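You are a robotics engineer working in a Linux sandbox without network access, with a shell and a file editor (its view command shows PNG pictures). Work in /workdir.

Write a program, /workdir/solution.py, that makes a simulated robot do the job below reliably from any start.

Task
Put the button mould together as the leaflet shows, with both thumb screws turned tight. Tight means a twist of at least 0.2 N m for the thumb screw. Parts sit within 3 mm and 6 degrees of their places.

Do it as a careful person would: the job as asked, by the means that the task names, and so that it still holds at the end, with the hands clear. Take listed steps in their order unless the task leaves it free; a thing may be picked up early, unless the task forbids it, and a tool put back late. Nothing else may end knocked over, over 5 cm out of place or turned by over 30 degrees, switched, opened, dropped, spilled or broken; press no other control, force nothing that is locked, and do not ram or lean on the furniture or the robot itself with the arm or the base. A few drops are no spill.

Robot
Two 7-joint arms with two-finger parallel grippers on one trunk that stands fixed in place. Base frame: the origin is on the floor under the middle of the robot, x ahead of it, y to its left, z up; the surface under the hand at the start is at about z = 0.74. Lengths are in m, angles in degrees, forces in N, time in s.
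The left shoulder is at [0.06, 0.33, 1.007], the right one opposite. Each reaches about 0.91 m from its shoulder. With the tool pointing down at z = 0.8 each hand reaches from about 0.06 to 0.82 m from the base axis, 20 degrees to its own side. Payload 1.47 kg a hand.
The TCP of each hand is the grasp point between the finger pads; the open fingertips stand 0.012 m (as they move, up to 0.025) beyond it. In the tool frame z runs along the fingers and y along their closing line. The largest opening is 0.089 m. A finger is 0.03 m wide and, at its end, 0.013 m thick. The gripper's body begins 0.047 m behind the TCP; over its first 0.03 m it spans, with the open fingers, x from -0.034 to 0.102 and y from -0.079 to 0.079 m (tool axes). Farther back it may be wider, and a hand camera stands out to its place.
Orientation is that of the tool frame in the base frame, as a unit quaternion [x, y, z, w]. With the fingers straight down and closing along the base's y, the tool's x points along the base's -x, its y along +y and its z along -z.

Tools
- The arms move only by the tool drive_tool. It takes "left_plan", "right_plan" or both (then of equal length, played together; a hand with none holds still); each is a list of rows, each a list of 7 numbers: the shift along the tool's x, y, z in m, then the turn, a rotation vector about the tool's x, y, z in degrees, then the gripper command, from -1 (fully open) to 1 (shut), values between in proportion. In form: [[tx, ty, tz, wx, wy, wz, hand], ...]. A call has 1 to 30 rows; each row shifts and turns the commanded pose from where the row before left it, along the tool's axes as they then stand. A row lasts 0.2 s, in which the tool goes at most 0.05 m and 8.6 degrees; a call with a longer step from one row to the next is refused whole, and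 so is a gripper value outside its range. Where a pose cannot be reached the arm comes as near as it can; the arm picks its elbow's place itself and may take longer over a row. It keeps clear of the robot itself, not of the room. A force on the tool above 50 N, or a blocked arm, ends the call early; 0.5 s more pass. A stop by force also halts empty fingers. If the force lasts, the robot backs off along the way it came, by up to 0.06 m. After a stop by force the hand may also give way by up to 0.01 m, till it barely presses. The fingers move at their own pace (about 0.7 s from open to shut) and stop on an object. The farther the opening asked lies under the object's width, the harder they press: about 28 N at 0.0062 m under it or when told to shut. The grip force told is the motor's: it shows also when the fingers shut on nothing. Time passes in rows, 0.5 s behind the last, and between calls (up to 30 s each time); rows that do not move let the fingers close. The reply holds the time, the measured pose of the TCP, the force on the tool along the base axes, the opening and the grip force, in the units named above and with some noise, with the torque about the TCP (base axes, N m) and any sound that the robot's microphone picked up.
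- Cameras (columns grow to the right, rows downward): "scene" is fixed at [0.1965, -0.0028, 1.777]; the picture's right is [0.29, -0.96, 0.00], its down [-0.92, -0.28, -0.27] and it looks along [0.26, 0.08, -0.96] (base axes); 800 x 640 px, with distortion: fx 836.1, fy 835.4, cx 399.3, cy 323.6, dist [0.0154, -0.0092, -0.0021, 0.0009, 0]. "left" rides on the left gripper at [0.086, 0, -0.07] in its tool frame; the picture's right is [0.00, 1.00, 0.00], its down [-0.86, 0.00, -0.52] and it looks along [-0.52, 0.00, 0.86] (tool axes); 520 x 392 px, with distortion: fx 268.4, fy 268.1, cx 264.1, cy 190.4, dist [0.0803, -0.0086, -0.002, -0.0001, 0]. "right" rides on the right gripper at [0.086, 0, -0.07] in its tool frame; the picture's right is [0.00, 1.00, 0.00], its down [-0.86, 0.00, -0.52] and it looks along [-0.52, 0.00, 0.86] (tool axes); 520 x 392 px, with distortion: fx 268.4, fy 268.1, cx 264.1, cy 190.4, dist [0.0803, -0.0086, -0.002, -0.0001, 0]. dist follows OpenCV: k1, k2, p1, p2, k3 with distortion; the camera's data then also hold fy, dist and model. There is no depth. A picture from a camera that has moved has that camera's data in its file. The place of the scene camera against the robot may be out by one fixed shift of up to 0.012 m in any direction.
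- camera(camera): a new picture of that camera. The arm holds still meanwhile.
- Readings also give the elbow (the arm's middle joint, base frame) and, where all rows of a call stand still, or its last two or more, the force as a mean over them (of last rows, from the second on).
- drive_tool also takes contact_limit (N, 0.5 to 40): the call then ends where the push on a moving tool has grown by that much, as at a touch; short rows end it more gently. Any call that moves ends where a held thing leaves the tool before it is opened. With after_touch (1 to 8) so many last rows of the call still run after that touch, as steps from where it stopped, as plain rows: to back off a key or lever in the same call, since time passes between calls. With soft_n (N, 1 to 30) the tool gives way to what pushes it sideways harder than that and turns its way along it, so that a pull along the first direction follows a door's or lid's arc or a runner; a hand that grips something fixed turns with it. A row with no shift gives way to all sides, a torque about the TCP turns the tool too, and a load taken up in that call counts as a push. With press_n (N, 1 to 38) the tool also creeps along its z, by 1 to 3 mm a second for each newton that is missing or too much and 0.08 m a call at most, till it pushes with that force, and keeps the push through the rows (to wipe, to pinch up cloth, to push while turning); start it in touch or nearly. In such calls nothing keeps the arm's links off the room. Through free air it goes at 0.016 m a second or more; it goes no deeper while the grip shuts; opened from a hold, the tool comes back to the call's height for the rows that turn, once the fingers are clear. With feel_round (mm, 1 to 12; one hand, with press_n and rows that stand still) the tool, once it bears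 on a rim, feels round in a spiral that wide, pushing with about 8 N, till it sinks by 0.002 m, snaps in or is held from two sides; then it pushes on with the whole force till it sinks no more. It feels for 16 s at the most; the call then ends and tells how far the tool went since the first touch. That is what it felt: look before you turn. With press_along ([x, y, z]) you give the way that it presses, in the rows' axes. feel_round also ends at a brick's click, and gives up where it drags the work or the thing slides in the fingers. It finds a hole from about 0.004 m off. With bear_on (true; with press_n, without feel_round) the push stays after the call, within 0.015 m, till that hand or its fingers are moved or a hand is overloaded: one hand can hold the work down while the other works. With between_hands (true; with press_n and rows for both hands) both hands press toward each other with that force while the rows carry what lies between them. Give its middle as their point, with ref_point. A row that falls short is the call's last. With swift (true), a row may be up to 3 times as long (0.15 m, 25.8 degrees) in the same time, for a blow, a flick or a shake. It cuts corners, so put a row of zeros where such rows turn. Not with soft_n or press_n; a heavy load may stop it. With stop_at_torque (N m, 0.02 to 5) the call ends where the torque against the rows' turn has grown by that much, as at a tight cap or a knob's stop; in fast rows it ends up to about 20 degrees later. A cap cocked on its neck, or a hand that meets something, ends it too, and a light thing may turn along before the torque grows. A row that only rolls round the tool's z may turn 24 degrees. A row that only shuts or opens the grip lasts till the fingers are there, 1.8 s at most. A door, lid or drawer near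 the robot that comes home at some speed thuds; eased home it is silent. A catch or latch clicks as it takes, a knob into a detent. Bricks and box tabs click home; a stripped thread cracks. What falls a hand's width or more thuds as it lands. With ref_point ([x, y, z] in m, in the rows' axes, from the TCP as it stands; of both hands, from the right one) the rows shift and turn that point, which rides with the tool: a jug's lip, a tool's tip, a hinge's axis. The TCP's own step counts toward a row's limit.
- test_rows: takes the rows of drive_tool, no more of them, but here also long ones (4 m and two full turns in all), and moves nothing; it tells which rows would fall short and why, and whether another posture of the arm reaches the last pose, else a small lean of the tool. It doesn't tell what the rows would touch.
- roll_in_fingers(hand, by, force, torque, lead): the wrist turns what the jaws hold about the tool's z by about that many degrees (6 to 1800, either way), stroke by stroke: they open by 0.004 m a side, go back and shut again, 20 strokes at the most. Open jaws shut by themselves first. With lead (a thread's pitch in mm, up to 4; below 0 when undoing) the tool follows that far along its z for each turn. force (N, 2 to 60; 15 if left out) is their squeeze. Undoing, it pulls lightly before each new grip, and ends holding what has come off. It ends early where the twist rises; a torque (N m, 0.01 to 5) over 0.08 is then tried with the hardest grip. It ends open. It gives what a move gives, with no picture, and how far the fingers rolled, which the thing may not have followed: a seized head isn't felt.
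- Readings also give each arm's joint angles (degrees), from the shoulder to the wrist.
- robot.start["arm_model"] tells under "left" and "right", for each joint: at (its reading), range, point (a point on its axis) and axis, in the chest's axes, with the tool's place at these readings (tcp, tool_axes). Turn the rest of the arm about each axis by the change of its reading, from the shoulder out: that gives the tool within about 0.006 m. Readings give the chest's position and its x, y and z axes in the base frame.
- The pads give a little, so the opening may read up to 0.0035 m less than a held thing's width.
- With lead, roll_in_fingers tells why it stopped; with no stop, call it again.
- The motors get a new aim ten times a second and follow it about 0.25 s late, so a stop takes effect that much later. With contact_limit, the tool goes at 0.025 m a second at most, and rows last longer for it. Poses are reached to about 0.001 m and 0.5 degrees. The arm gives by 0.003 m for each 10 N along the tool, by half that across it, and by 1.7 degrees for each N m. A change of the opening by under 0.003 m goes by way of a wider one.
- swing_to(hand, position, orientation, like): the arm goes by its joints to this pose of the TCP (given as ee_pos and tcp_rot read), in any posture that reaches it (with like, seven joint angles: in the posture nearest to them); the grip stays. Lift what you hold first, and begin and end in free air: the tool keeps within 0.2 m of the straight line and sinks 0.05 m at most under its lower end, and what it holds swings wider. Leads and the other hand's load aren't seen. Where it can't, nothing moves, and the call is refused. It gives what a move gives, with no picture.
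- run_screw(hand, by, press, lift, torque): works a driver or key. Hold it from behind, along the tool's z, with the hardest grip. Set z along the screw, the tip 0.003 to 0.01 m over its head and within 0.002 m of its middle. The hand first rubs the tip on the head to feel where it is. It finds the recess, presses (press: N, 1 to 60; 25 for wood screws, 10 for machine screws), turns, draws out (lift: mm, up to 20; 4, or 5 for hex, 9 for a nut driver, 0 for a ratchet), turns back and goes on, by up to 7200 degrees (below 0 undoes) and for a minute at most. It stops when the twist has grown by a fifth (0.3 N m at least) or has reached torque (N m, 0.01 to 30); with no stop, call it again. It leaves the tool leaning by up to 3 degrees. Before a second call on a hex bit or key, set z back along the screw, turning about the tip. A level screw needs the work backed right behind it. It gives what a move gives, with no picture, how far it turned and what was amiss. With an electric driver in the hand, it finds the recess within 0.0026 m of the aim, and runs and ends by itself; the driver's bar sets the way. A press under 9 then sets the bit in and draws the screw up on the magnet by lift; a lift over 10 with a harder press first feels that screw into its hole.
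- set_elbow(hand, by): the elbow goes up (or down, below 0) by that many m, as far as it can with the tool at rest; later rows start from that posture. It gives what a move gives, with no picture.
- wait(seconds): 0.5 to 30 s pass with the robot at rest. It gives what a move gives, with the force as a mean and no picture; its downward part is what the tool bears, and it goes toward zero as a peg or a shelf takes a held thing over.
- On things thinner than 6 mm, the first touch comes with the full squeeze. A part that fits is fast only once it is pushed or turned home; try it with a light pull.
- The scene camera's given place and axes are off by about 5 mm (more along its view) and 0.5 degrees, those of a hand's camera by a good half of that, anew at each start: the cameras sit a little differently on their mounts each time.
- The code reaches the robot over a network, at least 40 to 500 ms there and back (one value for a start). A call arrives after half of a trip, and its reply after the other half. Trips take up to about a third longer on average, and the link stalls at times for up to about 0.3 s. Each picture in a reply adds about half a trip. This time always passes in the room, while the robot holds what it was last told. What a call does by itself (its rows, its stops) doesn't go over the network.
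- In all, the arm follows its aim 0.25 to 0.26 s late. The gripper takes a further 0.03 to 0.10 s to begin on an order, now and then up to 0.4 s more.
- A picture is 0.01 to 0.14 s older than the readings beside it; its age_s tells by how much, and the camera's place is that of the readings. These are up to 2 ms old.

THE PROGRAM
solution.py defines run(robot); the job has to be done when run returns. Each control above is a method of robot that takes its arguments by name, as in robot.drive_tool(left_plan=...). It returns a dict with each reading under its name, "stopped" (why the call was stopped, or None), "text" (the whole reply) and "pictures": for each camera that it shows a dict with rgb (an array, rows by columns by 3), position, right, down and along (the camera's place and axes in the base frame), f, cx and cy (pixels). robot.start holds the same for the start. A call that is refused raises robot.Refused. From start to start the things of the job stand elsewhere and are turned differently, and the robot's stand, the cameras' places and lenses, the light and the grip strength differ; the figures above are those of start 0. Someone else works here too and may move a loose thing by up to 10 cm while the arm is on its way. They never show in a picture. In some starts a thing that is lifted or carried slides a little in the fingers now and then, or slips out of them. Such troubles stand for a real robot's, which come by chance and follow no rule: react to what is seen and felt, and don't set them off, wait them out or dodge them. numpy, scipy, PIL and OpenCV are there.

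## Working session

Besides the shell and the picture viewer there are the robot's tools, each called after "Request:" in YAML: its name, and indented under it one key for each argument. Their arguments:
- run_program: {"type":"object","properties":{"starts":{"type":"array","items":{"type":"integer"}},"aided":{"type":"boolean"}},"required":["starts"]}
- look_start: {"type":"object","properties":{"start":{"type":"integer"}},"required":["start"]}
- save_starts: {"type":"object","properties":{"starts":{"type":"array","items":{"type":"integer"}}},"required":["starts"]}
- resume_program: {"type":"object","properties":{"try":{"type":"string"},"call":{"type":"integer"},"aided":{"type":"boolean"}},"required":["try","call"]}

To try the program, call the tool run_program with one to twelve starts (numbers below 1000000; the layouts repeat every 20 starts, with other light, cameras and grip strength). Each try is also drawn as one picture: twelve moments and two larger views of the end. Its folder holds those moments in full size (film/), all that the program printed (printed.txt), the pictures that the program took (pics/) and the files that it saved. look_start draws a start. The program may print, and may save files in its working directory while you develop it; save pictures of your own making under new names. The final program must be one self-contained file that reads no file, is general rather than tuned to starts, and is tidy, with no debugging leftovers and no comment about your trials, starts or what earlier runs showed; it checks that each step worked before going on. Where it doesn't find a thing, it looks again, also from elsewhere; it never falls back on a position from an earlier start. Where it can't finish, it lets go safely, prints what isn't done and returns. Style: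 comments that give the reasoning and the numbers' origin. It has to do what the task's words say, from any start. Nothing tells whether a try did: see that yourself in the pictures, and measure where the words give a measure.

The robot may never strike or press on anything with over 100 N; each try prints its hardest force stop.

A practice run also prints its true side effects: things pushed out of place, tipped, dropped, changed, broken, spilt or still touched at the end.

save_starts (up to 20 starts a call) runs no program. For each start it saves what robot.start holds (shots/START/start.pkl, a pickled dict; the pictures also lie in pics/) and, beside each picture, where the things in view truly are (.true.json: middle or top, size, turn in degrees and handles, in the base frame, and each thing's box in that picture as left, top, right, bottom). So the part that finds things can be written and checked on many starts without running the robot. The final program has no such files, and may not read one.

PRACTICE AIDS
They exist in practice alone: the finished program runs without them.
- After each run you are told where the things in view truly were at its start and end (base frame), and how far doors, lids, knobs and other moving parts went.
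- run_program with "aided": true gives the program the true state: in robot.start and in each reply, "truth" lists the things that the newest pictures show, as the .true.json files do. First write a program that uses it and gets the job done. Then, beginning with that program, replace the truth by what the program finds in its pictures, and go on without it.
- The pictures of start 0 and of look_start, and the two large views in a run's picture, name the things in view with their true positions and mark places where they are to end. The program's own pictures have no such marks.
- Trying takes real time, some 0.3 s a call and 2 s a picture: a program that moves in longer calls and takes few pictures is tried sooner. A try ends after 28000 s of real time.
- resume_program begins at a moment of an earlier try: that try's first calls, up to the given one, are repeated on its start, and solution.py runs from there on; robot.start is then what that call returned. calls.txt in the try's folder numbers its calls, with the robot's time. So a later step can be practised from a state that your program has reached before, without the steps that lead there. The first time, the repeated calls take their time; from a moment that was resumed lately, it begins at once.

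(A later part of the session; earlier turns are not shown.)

View /workdir/tmp/m.png

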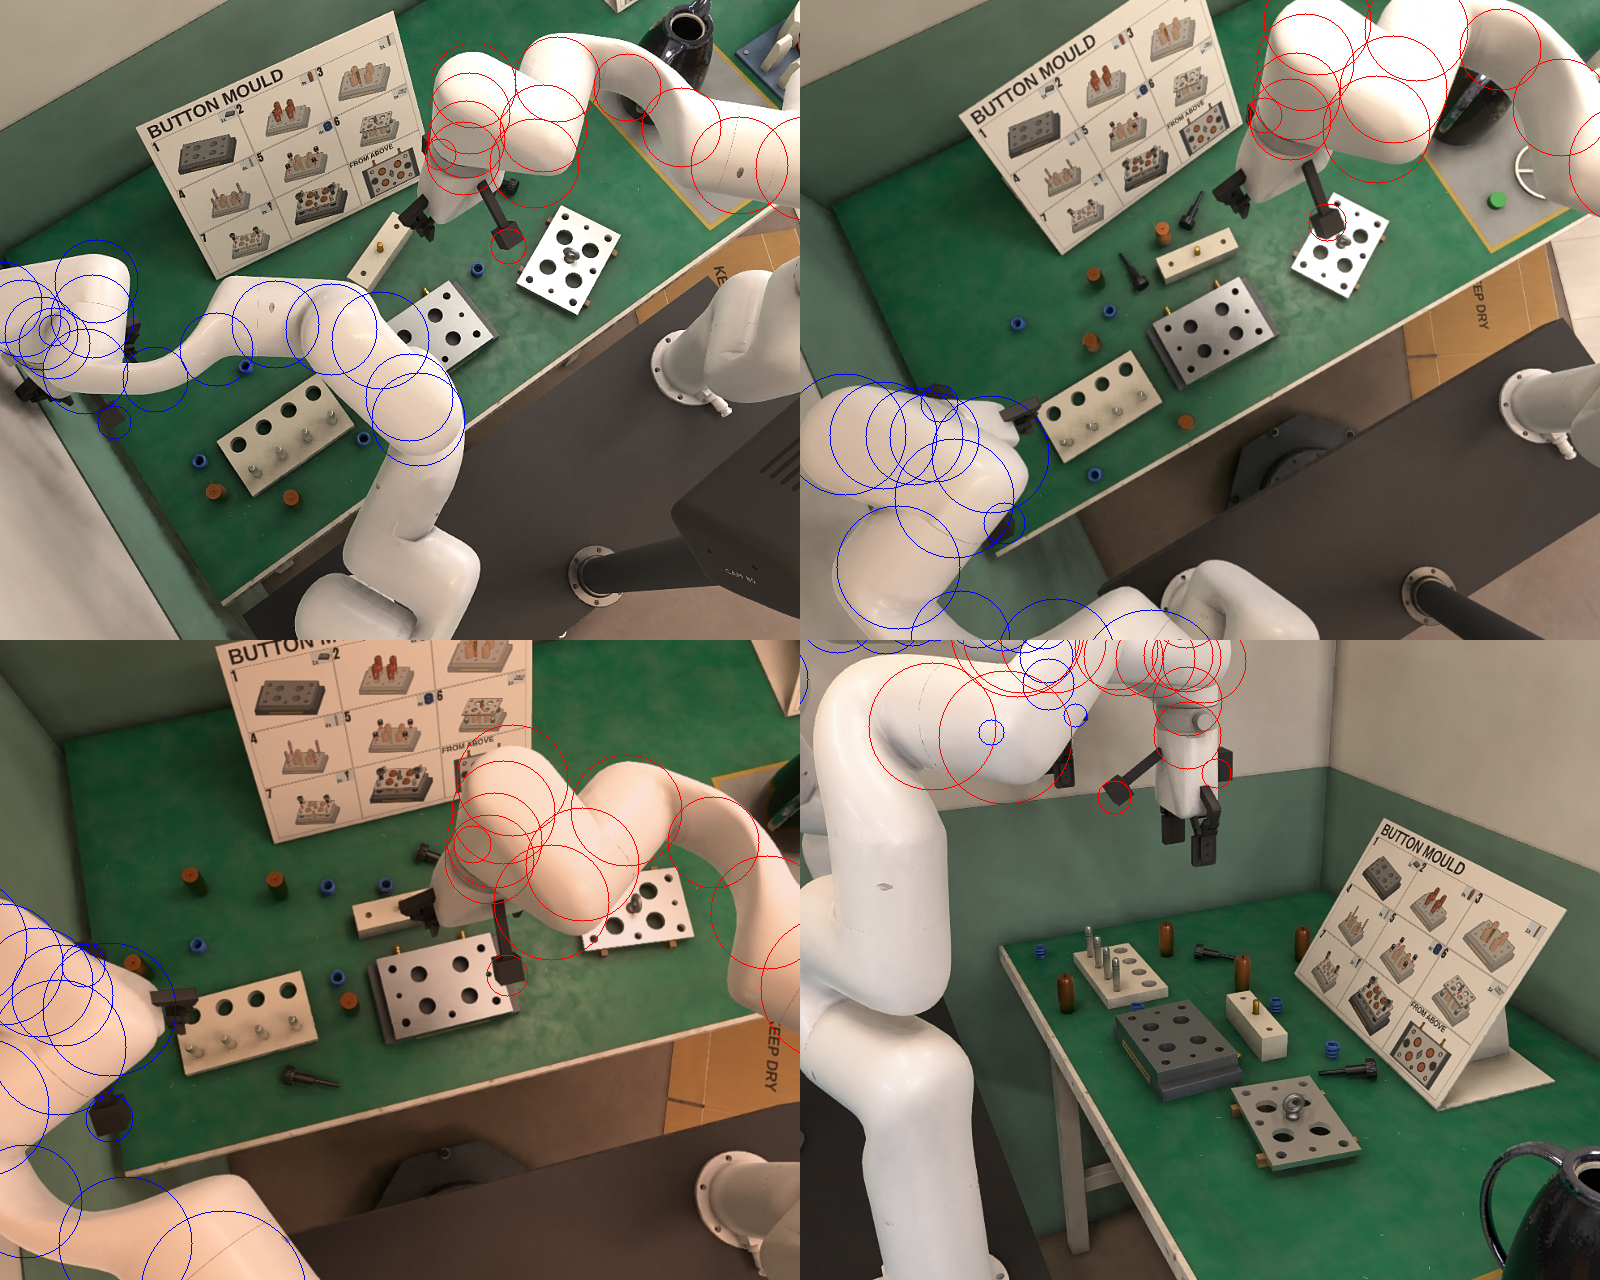

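```bash
cd /workdir; mkdir -p src; cat > src/a_base.py <<'E'
"""Assembles the button mould in the leaflet's order.

The base is fixed to the bench (step 1). Into it go the four cores (2), the locating pin (3) and
the four pillars (4); the springs go over the pillars (5), the stripper plate over all (6), and
the two thumb screws are turned tight (7).

Both hand cameras are first calibrated on the base's holes. Every part is then found in pictures,
gripped in a way that suits both its place and its seat, felt into the seat and checked there.
Lengths are in m, forces in N; poses are 4 x 4 matrices in the robot's base frame.
"""
from dataclasses import dataclass
from itertools import product

import cv2
import numpy as np
from scipy.ndimage import gaussian_filter1d, map_coordinates
from scipy.optimize import least_squares
from scipy.spatial.transform import Rotation

X, Y, Z = np.eye(3)
BENCH = 0.74                    # the bench top, from the robot's data
SAFE = BENCH + 0.125            # what travels stays above this; the finished mould is 0.12 high


class Trouble(Exception):
    """A step did not work out; the text says what was seen or felt."""


# ---------------------------------------------------------------- poses

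def unit(v):
    return v / np.linalg.norm(v, axis=-1, keepdims=True)


def shift(v):
    pose = np.eye(4)
    pose[:3, 3] = v
    return pose


def turn(axis, degrees):
    pose = np.eye(4)
    pose[:3, :3] = Rotation.from_rotvec(np.radians(degrees) * axis).as_matrix()
    return pose


def nudge(six):
    """The pose given by a shift and a rotation vector in radians."""
    pose = shift(six[:3])
    pose[:3, :3] = Rotation.from_rotvec(six[3:]).as_matrix()
    return pose


def carry(pose, points):
    """Points given in a pose's frame (or in each of a stack of poses), in the outer frame."""
    return points @ np.swapaxes(pose[..., :3, :3], -1, -2) + pose[..., None, :3, 3]


def along(foot, axis):
    """The pose of a round thing: z is its axis, and y lies level."""
    level = np.cross(Z, axis)
    level = unit(level) if np.linalg.norm(level) > 1e-6 else Y
    pose = shift(foot)
    pose[:3, :3] = np.column_stack([np.cross(level, axis), level, axis])
    return pose


def lean_of(pose):
    """Degrees between a pose's z and the vertical."""
    return np.degrees(np.arccos(np.clip(pose[2, 2], -1, 1)))


def apart(a, b):
    """The level distance between two points."""
    return np.hypot(a[0] - b[0], a[1] - b[1])


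inverse = np.linalg.inv
DOWN = turn(Y, 180)             # fingers straight down, closing along y
E
cat > src/b_things.py <<'E'


# ---------------------------------------------------------------- the things
# Sizes were measured in calibrated close-up pictures.

@dataclass(frozen=True, eq=False)
class Kind:
    """A round part. Heights count along its axis from the end that goes in first."""
    name: str
    count: int
    profile: tuple              # (height, radius) from foot to top
    width: float                # its diameter where it is gripped
    tips: float                 # how far down the fingertips come when it stands
    pinch: float                # where it is pinched when it lies
    seat: float                 # the height of its foot over the base's face when it is home

    @property
    def length(self):
        return self.profile[-1][0]

    def radius(self, height):
        return np.interp(height, *np.transpose(self.profile))


CORE = Kind("core", 4, ((0, .0113), (.0007, .012), (.02, .012), (.0201, .0135), (.053, .0135),
                        (.062, .0115), (.0621, .002), (.067, .002)), .027, .031, .038, -.020)
PIN = Kind("locating pin", 1, ((0, .0044), (.0007, .005), (.059, .005), (.062, .0035)),
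           .010, .045, .045, -.018)
PILLAR = Kind("pillar", 4, ((0, .0054), (.0007, .006), (.069, .006), (.076, .0037)),
              .012, .045, .052, -.020)
SPRING = Kind("spring", 4, ((0, .0105), (.022, .0105)), .021, .006, .011, 0.)
SCREW = Kind("thumb screw", 2, ((0, .0033), (.001, .0038), (.038, .0038), (.0381, .007),
                                (.064, .007), (.0641, .014), (.08, .014)), .028, .065, .072, -.008)
KINDS = (CORE, PIN, PILLAR, SPRING, SCREW)


@dataclass(frozen=True, eq=False)
class Block:
    """A flat thing with holes. Its pose is the middle of its top face, y along its length."""
    name: str
    half: tuple                 # half its width and length
    top: float                  # the face's height over the bench
    holes: tuple                # (x, y, radius)


CORE_HOLES = tuple(product((-.024, .024), (-.031, .031)))
PILLAR_HOLES = tuple(product((-.04, .04), (-.066, .066)))
SCREW_HOLES = ((0, -.066), (0, .066))
PIN_HOLES = ((-.044, 0),)
SEATS = {CORE: CORE_HOLES, PIN: PIN_HOLES, PILLAR: PILLAR_HOLES, SPRING: PILLAR_HOLES,
         SCREW: SCREW_HOLES}
RACK_PLACES = tuple((-.028, .047 * k) for k in (-1.5, -.5, .5, 1.5))


def mould_holes(*radii):
    groups = (CORE_HOLES, PILLAR_HOLES, SCREW_HOLES, PIN_HOLES)
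    return tuple((x, y, radius) for group, radius in zip(groups, radii) for x, y in group)


BASE = Block("base", (.06, .085), .04, mould_holes(.0121, .00615, .004, .00515))
PLATE = Block("stripper plate", (.056, .082), .022, mould_holes(.014, .0065, .00455, .00575))
RACK = Block("pillar rack", (.052, .095), .018, tuple((.026, y, .0125) for _, y in RACK_PLACES))
STAND = Block("pin block", (.02, .07), .04, ((0, -.05, .005), (0, .05, .005)))
EYE_TOP = .037                  # the lifting eye's top over the plate's face
EYE_WIDTH = .007                # the thickness of its ring
PLATE_THICKNESS = .008
PLATE_SEAT = SPRING.length + PLATE_THICKNESS    # the plate's face over the base's, when home
LEAFLET_HALF, LEAFLET_HEIGHT, LEAFLET_LEAN = .21, .28, 25   # it leans back by that many degrees


@dataclass(eq=False)
class Part:
    kind: Kind
    pose: np.ndarray            # at its foot, z along its axis
    score: float = 1.           # how well the picture agreed with it

    def at(self, height):
        return self.pose[:3, 3] + height * self.pose[:3, 2]

    @property
    def middle(self):
        return self.at(self.kind.length / 2)

    @property
    def stands(self):
        return lean_of(self.pose) < 25


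def rings(kind, count, step=None):
    """Rings of points round a part, as an array of heights by angles by 3."""
    heights = np.array(kind.profile)[:, 0]
    if step:
        heights = np.union1d(heights, np.arange(0, kind.length, step))
    angles = np.linspace(0, 2 * np.pi, count, endpoint=False)
    circle = np.column_stack([np.cos(angles), np.sin(angles), 0 * angles])
    return kind.radius(heights)[:, None, None] * circle + heights[:, None, None] * Z


def box_points(low, high, step):
    """Points on the top and the sides of a box."""
    ticks = [np.linspace(a, b, int((b - a) / step) + 2) for a, b in zip(low, high)]
    grid = np.stack(np.meshgrid(*ticks), -1).reshape(-1, 3)
    return grid[(np.isclose(grid[:, :2], low[:2]) | np.isclose(grid[:, :2], high[:2])).any(1)
                | np.isclose(grid[:, 2], high[2])]


def skin(thing):
    """Points on a thing's surface in its own frame, dense enough to stop a finger."""
    if isinstance(thing, Kind):
        return np.vstack([rings(thing, 16, .004).reshape(-1, 3), thing.length * Z])
    x, y = thing.half
    points = box_points((-x, -y, -thing.top), (x, y, 0), .005)
    if thing is BASE:           # its wider foot and the hose nipples at the back
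        return np.vstack([points, box_points((-x, -y - .012, -.04), (x + .016, y + .012, -.015), .005)])
    if thing is PLATE:
        return np.vstack([points, box_points((-.014, -.004, 0), (.014, .004, EYE_TOP), .005)])
    return points
E
cat > src/c_arm.py <<'E'


# ---------------------------------------------------------------- the arms

WIDEST = 0.089                  # the largest opening
PAD = 0.015                     # half a finger's width


def tip_of(opening):
    """How far the fingertips stand beyond the TCP: they swing on 55 mm links (12 to 25 mm)."""
    return np.sqrt(.055 ** 2 - (opening / 2 - .009) ** 2) - .03


def hand_boxes(narrow, wide):
    """Boxes (low corner, high corner) in the tool frame that hold the hand at these openings."""
    tip, inner, outer = max(tip_of(narrow), tip_of(wide)), narrow / 2, wide / 2
    boxes = [((-.034, -.05, -.15), (.034, .05, -.047)),             # body
             ((.034, -.016, -.115), (.115, .016, -.06))]            # camera and its stalk
    for thick, start, end in ((.007, .012, 0), (.013, .052, .012), (.035, .11, .052)):
        boxes.append(((-PAD, inner, tip - start), (PAD, outer + thick, tip - end)))
        boxes.append(((-PAD, -outer - thick, tip - start), (PAD, -inner, tip - end)))
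    return np.array(boxes)


def corners_of(boxes):
    return np.array([corner for box in boxes for corner in product(*box.T)])


class Arm:
    """One arm: its model, its latest readings and its simple moves."""

    # Joint 3 is held at each of these while the rest is solved; that spans the elbow's freedom.
    ELBOW_TURNS = np.radians([-90, -60, -40, -25, -12, 0, 12, 25, 40, 60, 90])

    def __init__(self, robot, readings, side):
        self.robot, self.readings, self.side = robot, readings, side
        self.outward = 1 if side == "left" else -1          # the arms mirror each other
        model = robot.start["arm_model"][side]
        chest = shift(robot.start["chest position"])
        chest[:3, :3] = np.transpose(robot.start["chest axes"])
        self.zero = np.radians(model["at"])
        self.limits = np.radians(model["range"])
        self.points = carry(chest, np.array(model["point"]))
        self.axes = unit(np.array(model["axis"]) @ chest[:3, :3].T)
        tool = shift(model["tcp"])
        tool[:3, :3] = Rotation.from_matrix(np.transpose(model["tool_axes"])).as_matrix()
        self.tool = chest @ tool
        self.mount = np.zeros(6)        # where the camera truly sits against its given place
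        self.aim = WIDEST               # the opening asked for
        self.load = np.zeros((0, 3))    # the outline of what it holds, in the tool frame

    # -- readings

    def read(self, name):
        return np.array(self.readings[f"{self.side}_{name}"], float)

    @property
    def pose(self):
        pose = shift(self.read("ee_pos"))
        pose[:3, :3] = Rotation.from_quat(self.read("tcp_rot")).as_matrix()
        return pose

    @property
    def joints(self):
        return np.radians(self.read("joint angles"))

    @property
    def opening(self):
        return float(self.read("opening"))

    # -- model; each takes a stack of postures

    def forward(self, joints):
        """The tool's poses, and a point on each joint's axis with its direction."""
        spin, slide = np.tile(np.eye(3), (len(joints), 1, 1)), np.zeros((len(joints), 3))
        points, axes = [], []
        for point, axis, angle in zip(self.points, self.axes, (joints - self.zero).T):
            points.append(spin @ point + slide)
            axes.append(spin @ axis)
            spin = spin @ Rotation.from_rotvec(angle[:, None] * axis).as_matrix()
            slide = points[-1] - spin @ point
        moved = np.tile(np.eye(4), (len(joints), 1, 1))
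        moved[:, :3, :3], moved[:, :3, 3] = spin, slide
        return moved @ self.tool, np.stack(points, 1), np.stack(axes, 1)

    def follow(self, joints, goals, rounds, free=np.ones(7)):
        """Least joint steps toward the goals, as drive_tool takes them; and which got there."""
        for _ in range(rounds):
            poses, points, axes = self.forward(joints)
            twist = Rotation.from_matrix(goals[:, :3, :3] @ np.swapaxes(poses[:, :3, :3], 1, 2))
            error = np.hstack([goals[:, :3, 3] - poses[:, :3, 3], twist.as_rotvec()])
            effect = np.dstack([np.cross(axes, poses[:, None, :3, 3] - points), axes]) * free[:, None]
            square = np.swapaxes(effect, 1, 2) @ effect + 1e-5 * np.eye(6)
            step = (effect @ np.linalg.solve(square, error[..., None]))[..., 0]
            joints = joints + step / np.maximum(1, abs(step).max(1, keepdims=True) / .4)
        return joints, abs(error).max(1) < 5e-4

    def postures(self, goals):
        """For each goal one posture per elbow turn, as one stack; and which reach their goal."""
        goals = np.repeat(goals, len(self.ELBOW_TURNS), 0)
        wrist = goals[:, :3, 3] - .25 * goals[:, :3, 2] - self.points[0]
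        joints = np.tile(np.radians([0., 0, 0, 120, 0, 60, 0]), (len(goals), 1))
        joints[:, 2] = np.resize(self.ELBOW_TURNS, len(goals))
        joints[:, 0] = -self.outward * np.arctan2(wrist[:, 1], wrist[:, 0]) - joints[:, 2]
        poses, _, axes = self.forward(joints)
        joints[:, 6] = np.arctan2((np.cross(poses[:, :3, 1], goals[:, :3, 1]) * axes[:, 6]).sum(1),
                                  (poses[:, :3, 1] * goals[:, :3, 1]).sum(1))
        joints, reached = self.follow(joints, goals, 14, np.array([1., 1, 0, 1, 1, 1, 1]))
        return (joints + np.pi) % (2 * np.pi) - np.pi, reached

    def within_limits(self, joints):
        """Off the joints' stops, and short of a stretched elbow (23 degrees), where it jerks."""
        spare = np.radians([6, 6, 6, 3, 6, 6, 8])
        inside = (joints > self.limits[:, 0] + spare) & (joints < self.limits[:, 1] - spare)
        return inside.all(1) & (joints[:, 3] > np.radians(45))

    def balls(self, joints):
        """Balls that cover the arm from the elbow to the gripper's body: centres and radii.

        Their places were fitted to the arm's outline in pictures. The elbow's housing and the
        forearm's bow both stand out to the arm's own side.
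        """
        poses, points, axes = self.forward(joints)
        elbow, wrist = points[:, 3], points[:, 5]
        hinge, bow = self.outward * axes[:, 3], self.outward * axes[:, 5]
        back = axes[:, 4] * np.sign(((elbow - wrist) * axes[:, 4]).sum(1, keepdims=True))
        balls = [(elbow, .05), (elbow + .07 * hinge, .05), (wrist + .3 * back + .045 * hinge, .052),
                 (wrist + .24 * back, .05), (wrist + .18 * back, .048),
                 (wrist + .13 * back + .03 * bow, .04), (wrist + .07 * back + .065 * bow, .036),
                 (wrist + .06 * bow, .046), (wrist, .046), (wrist - .04 * bow, .046)]
        balls += [(poses[:, :3, 3] - k * poses[:, :3, 2], .046) for k in (.28, .24, .2, .16)]
        return np.stack([centre for centre, _ in balls], 1), np.array([r for _, r in balls])

    # -- moves

    def call(self, control, **arguments):
        reply = getattr(self.robot, control)(**arguments)
        self.readings.update({name: value for name, value in reply.items()
                              if name.startswith(("left_", "right_"))})
        return reply

    def drive(self, steps, **options):
        rows = [[*map(float, step), 1 - 2 * self.aim / WIDEST] for step in steps]
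        return self.call("drive_tool", **{f"{self.side}_plan": rows}, **options)

    def line(self, goal, pace=.03, **options):
        """A straight move from the measured pose, `pace` per row. Tells why it stopped, if it did."""
        start = self.pose
        way = goal[:3, 3] - start[:3, 3]
        twist = Rotation.from_matrix(start[:3, :3].T @ goal[:3, :3]).as_rotvec(degrees=True)
        if np.linalg.norm(twist) < .25:     # the readings' last digit is 0.11 degrees
            twist = 0 * twist
        count = int(min(30, max(np.linalg.norm(way) / pace, np.linalg.norm(twist) / 8) + 1))
        spins = start[:3, :3] @ Rotation.from_rotvec(
            np.outer(np.arange(count) / count, twist), degrees=True).as_matrix()
        return self.drive([[*(way @ spin / count), *(twist / count)] for spin in spins],
                          **options)["stopped"]

    def settle(self, goal, within, tries=5):
        """Works off what a move left over. Small steps overshoot, so each takes only a share."""
        for _ in range(tries):
            error = goal[:3, 3] - self.pose[:3, 3]
            if np.hypot(*error[:2]) < within and abs(error[2]) < .001:
                return
            self.line(shift(-error * (.35 if np.linalg.norm(error) < .002 else .1)) @ goal)

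    def rise(self, height, pace=.03, **options):
        return self.line(shift(height * Z) @ self.pose, pace, **options)

    def fingers(self, opening):
        self.aim = opening
        self.drive([np.zeros(6)])
        return self.opening

    def swing(self, joints, goal):
        return self.call("swing_to", hand=self.side, position=goal[:3, 3].tolist(),
                         orientation=Rotation.from_matrix(goal[:3, :3]).as_quat().tolist(),
                         like=np.degrees(joints).tolist())["stopped"]
E
cat > src/d_room.py <<'E'


# ---------------------------------------------------------------- keeping clear

class Room:
    """What is known of the bench, and how much room a hand or an arm has there."""

    def __init__(self, arms):
        self.arms = arms
        self.blocks = {}                # the pose of each flat thing
        self.loose, self.fitted = [], []
        self.leaflet = None             # the middle of its lower edge, x pointing behind it
        self.front = .2                 # the bench's near edge
        # Until the wall on the left is seen: the left arm's shoulder surely has room to turn.
        self.wall = .45

    def seat(self, kind, hole):
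        return self.blocks[BASE] @ shift((*hole, kind.seat))

    def cloud(self, without=None):
        """Points on everything on the bench."""
        points = [carry(pose, skin(block)) for block, pose in self.blocks.items() if block is not without]
        points += [carry(part.pose, skin(part.kind)) for part in self.loose + self.fitted
                   if part is not without]
        return np.vstack(points)

    def gap_to_walls(self, points):
        """The distance of points from the wall and from the leaflet with all that is behind it."""
        gap = self.wall - points[..., 1]
        if self.leaflet is None:
            return gap
        x, y, z = np.moveaxis((points - self.leaflet[:3, 3]) @ self.leaflet[:3, :3], -1, 0)
        lean = np.radians(LEAFLET_LEAN)
        faces = [z * np.sin(lean) - x * np.cos(lean), abs(y) - LEAFLET_HALF, z - LEAFLET_HEIGHT]
        return np.minimum(gap, np.maximum.reduce(faces))

    def arm_gap(self, arm, joints, outline):
        """For each posture the least room of the arm, and of `outline` in its tool frame."""
        centres, radii = arm.balls(joints)
        hand = carry(arm.forward(joints)[0], outline)
        points = np.concatenate([centres, hand], 1)
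        radii = np.concatenate([radii, np.zeros(len(outline))])
        gap = self.gap_to_walls(points)
        # The trunk's mast stands just behind the robot's middle.
        gap = np.minimum(gap, np.hypot(points[..., 0] + .05, points[..., 1]) - .1)
        for other in self.arms:
            # Each arm stands on a column that widens at the shoulder.
            x, y, z = np.moveaxis(points - other.points[0], -1, 0)
            column = np.maximum(np.hypot(x, y) - np.where(z > -.1, .1, .07), z - .06)
            first = 7 if other is arm else 0            # its own elbow belongs there
            gap[:, first:] = np.minimum(gap, column)[:, first:]
            if other is not arm:
                theirs, sizes = other.balls(other.joints[None])
                theirs = np.vstack([theirs[0], carry(other.pose, -.05 * Z[None])])
                spans = np.linalg.norm(points[:, :, None] - theirs, axis=-1) - np.append(sizes, .12)
                gap = np.minimum(gap, spans.min(2) - .02)
        gap[:, :centres.shape[1]] = np.minimum(gap[:, :centres.shape[1]], centres[..., 2] - SAFE + .02)
        return (gap - radii).min(1)

    def hand_gap(self, poses, boxes, cloud):
        """For each tool pose the least room between the hand and the things on the bench."""
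        near = cloud[np.linalg.norm(cloud - poses[:, :3, 3].mean(0), axis=1) < .2]
        middles, halves = boxes.mean(1), np.diff(boxes, axis=1)[:, 0] / 2
        gaps = np.full(len(poses), .05)
        for k, pose in enumerate(poses):
            if len(near):
                beyond = abs(carry(inverse(pose), near)[:, None] - middles) - halves
                gaps[k] = min(.05, np.linalg.norm(np.maximum(beyond, 0), axis=2).min())
        # The bench itself is known to a fraction of a mm, so it gets 3 mm of credit.
        return np.minimum(gaps, carry(poses, corners_of(boxes))[..., 2].min(1) - BENCH + .003)

    def path_is_free(self, arm, postures):
        """Whether swings through these postures keep clear, or as clear as their ends are."""
        outline = np.vstack([corners_of(hand_boxes(arm.opening, arm.opening)), arm.load])
        path = np.vstack([np.linspace(a, b, int(abs(b - a).max() / .07) + 2)
                          for a, b in zip(postures, postures[1:])])
        gaps = self.arm_gap(arm, path, outline)
        lowest = carry(arm.forward(path)[0], outline)[..., 2].min(1)
        return (gaps.min() > min(.012, gaps[0], gaps[-1]) - .002
                and lowest.min() > min(SAFE, lowest[0], lowest[-1]) - .008)

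    def route(self, arm, goal):
        """Postures to swing through to a goal posture: straight, else by way of open air."""
        start = arm.joints
        if self.path_is_free(arm, [start, goal]):
            return [goal]
        ends = arm.forward(np.array([start, goal]))[0][:, :3, 3]
        high = max(BENCH + .25, ends[:, 2].max())
        spots = [(*ends.mean(0)[:2], high), (.45, .12 * arm.outward, high),
                 (.4, .2 * arm.outward, high + .08), (.5, 0, high + .08)]
        vias, reached = arm.postures(np.array([shift(spot) @ turn(Z, 180) @ DOWN for spot in spots]))
        vias = vias[reached & arm.within_limits(vias)]
        routes = []
        for via in vias:        # the wrist is turned on the way there, on the way on, or in between
            first, last = np.append(via[:6], start[6]), np.append(via[:6], goal[6])
            routes += [[(first + last) / 2], [first], [last], [first, last]]
        routes.sort(key=lambda route: len(route) * .5
                    + abs(np.diff([start, *route, goal], axis=0)).max(1).sum())
        return next(([*route, goal] for route in routes
                     if self.path_is_free(arm, [start, *route, goal])), None)

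    def stances(self, arm, lows, highs, outline, start):
        """Postures at the high poses from which the arm can also go straight to the low ones.

        Gives (cost, index of the pose, posture), best first. The cost counts the joints' way
        from `start`, a low elbow, a twisted wrist and want of room.
        """
        joints, good = arm.postures(highs)
        which = np.repeat(np.arange(len(highs)), len(arm.ELBOW_TURNS))
        good &= arm.within_limits(joints)
        joints, which = joints[good], which[good]
        if not len(joints):
            return []
        lower, good = joints, np.ones(len(joints), bool)
        gap = self.arm_gap(arm, joints, outline)
        for share in (.5, 1):
            lower, reached = arm.follow(lower, (highs + share * (lows - highs))[which], 5)
            good &= reached & arm.within_limits(lower)
            gap = np.minimum(gap, self.arm_gap(arm, lower, outline))
        good &= (gap > .008) & (abs(lower - joints).max(1) < 1)
        _, points, axes = arm.forward(lower)
        cost = (abs(joints - start) @ (.15, .1, .15, .1, .1, .1, .12) + 3 * axes[:, 3, 2] ** 2
                + .3 * abs(lower[:, 4]) + .15 * abs(lower[:, 2]) + 60 * np.maximum(.03 - gap, 0)
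                + 2 * np.maximum(np.radians(65) - lower[:, 3], 0))
        return [(cost[k], which[k], joints[k]) for k in np.argsort(cost) if good[k]]
E
```

```text
(no output)
```

```bash
cd /workdir; ls; ls src runs; cat src/a_base.py src/b_things.py
```

```text
geo0.py
geo1.py
geo2.py
kin0.py
kin1.py
mont.py
pics
runs
shots
solution.py
src
start0
tmp
runs:
002_start0
003_start0
004_start0
005_start0

src:
a_base.py
b_things.py
c_arm.py
d_room.py
"""Assembles the button mould in the leaflet's order.

The base is fixed to the bench (step 1). Into it go the four cores (2), the locating pin (3) and
the four pillars (4); the springs go over the pillars (5), the stripper plate over all (6), and
the two thumb screws are turned tight (7).

Both hand cameras are first calibrated on the base's holes. Every part is then found in pictures,
gripped in a way that suits both its place and its seat, felt into the seat and checked there.
Lengths are in m, forces in N; poses are 4 x 4 matrices in the robot's base frame.
"""
from dataclasses import dataclass
from itertools import product

import cv2
import numpy as np
from scipy.ndimage import gaussian_filter1d, map_coordinates
from scipy.optimize import least_squares
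from scipy.spatial.transform import Rotation

X, Y, Z = np.eye(3)
BENCH = 0.74                    # the bench top, from the robot's data
SAFE = BENCH + 0.125            # what travels stays above this; the finished mould is 0.12 high


class Trouble(Exception):
    """A step did not work out; the text says what was seen or felt."""


# ---------------------------------------------------------------- poses

def unit(v):
    return v / np.linalg.norm(v, axis=-1, keepdims=True)


def shift(v):
    pose = np.eye(4)
    pose[:3, 3] = v
    return pose


def turn(axis, degrees):
    pose = np.eye(4)
    pose[:3, :3] = Rotation.from_rotvec(np.radians(degrees) * axis).as_matrix()
    return pose


def nudge(six):
    """The pose given by a shift and a rotation vector in radians."""
    pose = shift(six[:3])
    pose[:3, :3] = Rotation.from_rotvec(six[3:]).as_matrix()
    return pose


def carry(pose, points):
    """Points given in a pose's frame (or in each of a stack of poses), in the outer frame."""
    return points @ np.swapaxes(pose[..., :3, :3], -1, -2) + pose[..., None, :3, 3]


def along(foot, axis):
    """The pose of a round thing: z is its axis, and y lies level."""
    level = np.cross(Z, axis)
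    level = unit(level) if np.linalg.norm(level) > 1e-6 else Y
    pose = shift(foot)
    pose[:3, :3] = np.column_stack([np.cross(level, axis), level, axis])
    return pose


def lean_of(pose):
    """Degrees between a pose's z and the vertical."""
    return np.degrees(np.arccos(np.clip(pose[2, 2], -1, 1)))


def apart(a, b):
    """The level distance between two points."""
    return np.hypot(a[0] - b[0], a[1] - b[1])


inverse = np.linalg.inv
DOWN = turn(Y, 180)             # fingers straight down, closing along y


# ---------------------------------------------------------------- the things
# Sizes were measured in calibrated close-up pictures.

@dataclass(frozen=True, eq=False)
class Kind:
    """A round part. Heights count along its axis from the end that goes in first."""
    name: str
    count: int
    profile: tuple              # (height, radius) from foot to top
    width: float                # its diameter where it is gripped
    tips: float                 # how far down the fingertips come when it stands
    pinch: float                # where it is pinched when it lies
    seat: float                 # the height of its foot over the base's face when it is home

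    @property
    def length(self):
        return self.profile[-1][0]

    def radius(self, height):
        return np.interp(height, *np.transpose(self.profile))


CORE = Kind("core", 4, ((0, .0113), (.0007, .012), (.02, .012), (.0201, .0135), (.053, .0135),
                        (.062, .0115), (.0621, .002), (.067, .002)), .027, .031, .038, -.020)
PIN = Kind("locating pin", 1, ((0, .0044), (.0007, .005), (.059, .005), (.062, .0035)),
           .010, .045, .045, -.018)
PILLAR = Kind("pillar", 4, ((0, .0054), (.0007, .006), (.069, .006), (.076, .0037)),
              .012, .045, .052, -.020)
SPRING = Kind("spring", 4, ((0, .0105), (.022, .0105)), .021, .006, .011, 0.)
SCREW = Kind("thumb screw", 2, ((0, .0033), (.001, .0038), (.038, .0038), (.0381, .007),
                                (.064, .007), (.0641, .014), (.08, .014)), .028, .065, .072, -.008)
KINDS = (CORE, PIN, PILLAR, SPRING, SCREW)


@dataclass(frozen=True, eq=False)
class Block:
    """A flat thing with holes. Its pose is the middle of its top face, y along its length."""
    name: str
    half: tuple                 # half its width and length
    top: float                  # the face's height over the bench
    holes: tuple                # (x, y, radius)


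CORE_HOLES = tuple(product((-.024, .024), (-.031, .031)))
PILLAR_HOLES = tuple(product((-.04, .04), (-.066, .066)))
SCREW_HOLES = ((0, -.066), (0, .066))
PIN_HOLES = ((-.044, 0),)
SEATS = {CORE: CORE_HOLES, PIN: PIN_HOLES, PILLAR: PILLAR_HOLES, SPRING: PILLAR_HOLES,
         SCREW: SCREW_HOLES}
RACK_PLACES = tuple((-.028, .047 * k) for k in (-1.5, -.5, .5, 1.5))


def mould_holes(*radii):
    groups = (CORE_HOLES, PILLAR_HOLES, SCREW_HOLES, PIN_HOLES)
    return tuple((x, y, radius) for group, radius in zip(groups, radii) for x, y in group)


BASE = Block("base", (.06, .085), .04, mould_holes(.0121, .00615, .004, .00515))
PLATE = Block("stripper plate", (.056, .082), .022, mould_holes(.014, .0065, .00455, .00575))
RACK = Block("pillar rack", (.052, .095), .018, tuple((.026, y, .0125) for _, y in RACK_PLACES))
STAND = Block("pin block", (.02, .07), .04, ((0, -.05, .005), (0, .05, .005)))
EYE_TOP = .037                  # the lifting eye's top over the plate's face
EYE_WIDTH = .007                # the thickness of its ring
PLATE_THICKNESS = .008
PLATE_SEAT = SPRING.length + PLATE_THICKNESS    # the plate's face over the base's, when home
LEAFLET_HALF, LEAFLET_HEIGHT, LEAFLET_LEAN = .21, .28, 25   # it leans back by that many degrees


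@dataclass(eq=False)
class Part:
    kind: Kind
    pose: np.ndarray            # at its foot, z along its axis
    score: float = 1.           # how well the picture agreed with it

    def at(self, height):
        return self.pose[:3, 3] + height * self.pose[:3, 2]

    @property
    def middle(self):
        return self.at(self.kind.length / 2)

    @property
    def stands(self):
        return lean_of(self.pose) < 25


def rings(kind, count, step=None):
    """Rings of points round a part, as an array of heights by angles by 3."""
    heights = np.array(kind.profile)[:, 0]
    if step:
        heights = np.union1d(heights, np.arange(0, kind.length, step))
    angles = np.linspace(0, 2 * np.pi, count, endpoint=False)
    circle = np.column_stack([np.cos(angles), np.sin(angles), 0 * angles])
    return kind.radius(heights)[:, None, None] * circle + heights[:, None, None] * Z


def box_points(low, high, step):
    """Points on the top and the sides of a box."""
    ticks = [np.linspace(a, b, int((b - a) / step) + 2) for a, b in zip(low, high)]
    grid = np.stack(np.meshgrid(*ticks), -1).reshape(-1, 3)
    return grid[(np.isclose(grid[:, :2], low[:2]) | np.isclose(grid[:, :2], high[:2])).any(1)
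                | np.isclose(grid[:, 2], high[2])]


def skin(thing):
    """Points on a thing's surface in its own frame, dense enough to stop a finger."""
    if isinstance(thing, Kind):
        return np.vstack([rings(thing, 16, .004).reshape(-1, 3), thing.length * Z])
    x, y = thing.half
    points = box_points((-x, -y, -thing.top), (x, y, 0), .005)
    if thing is BASE:           # its wider foot and the hose nipples at the back
        return np.vstack([points, box_points((-x, -y - .012, -.04), (x + .016, y + .012, -.015), .005)])
    if thing is PLATE:
        return np.vstack([points, box_points((-.014, -.004, 0), (.014, .004, EYE_TOP), .005)])
    return points
```

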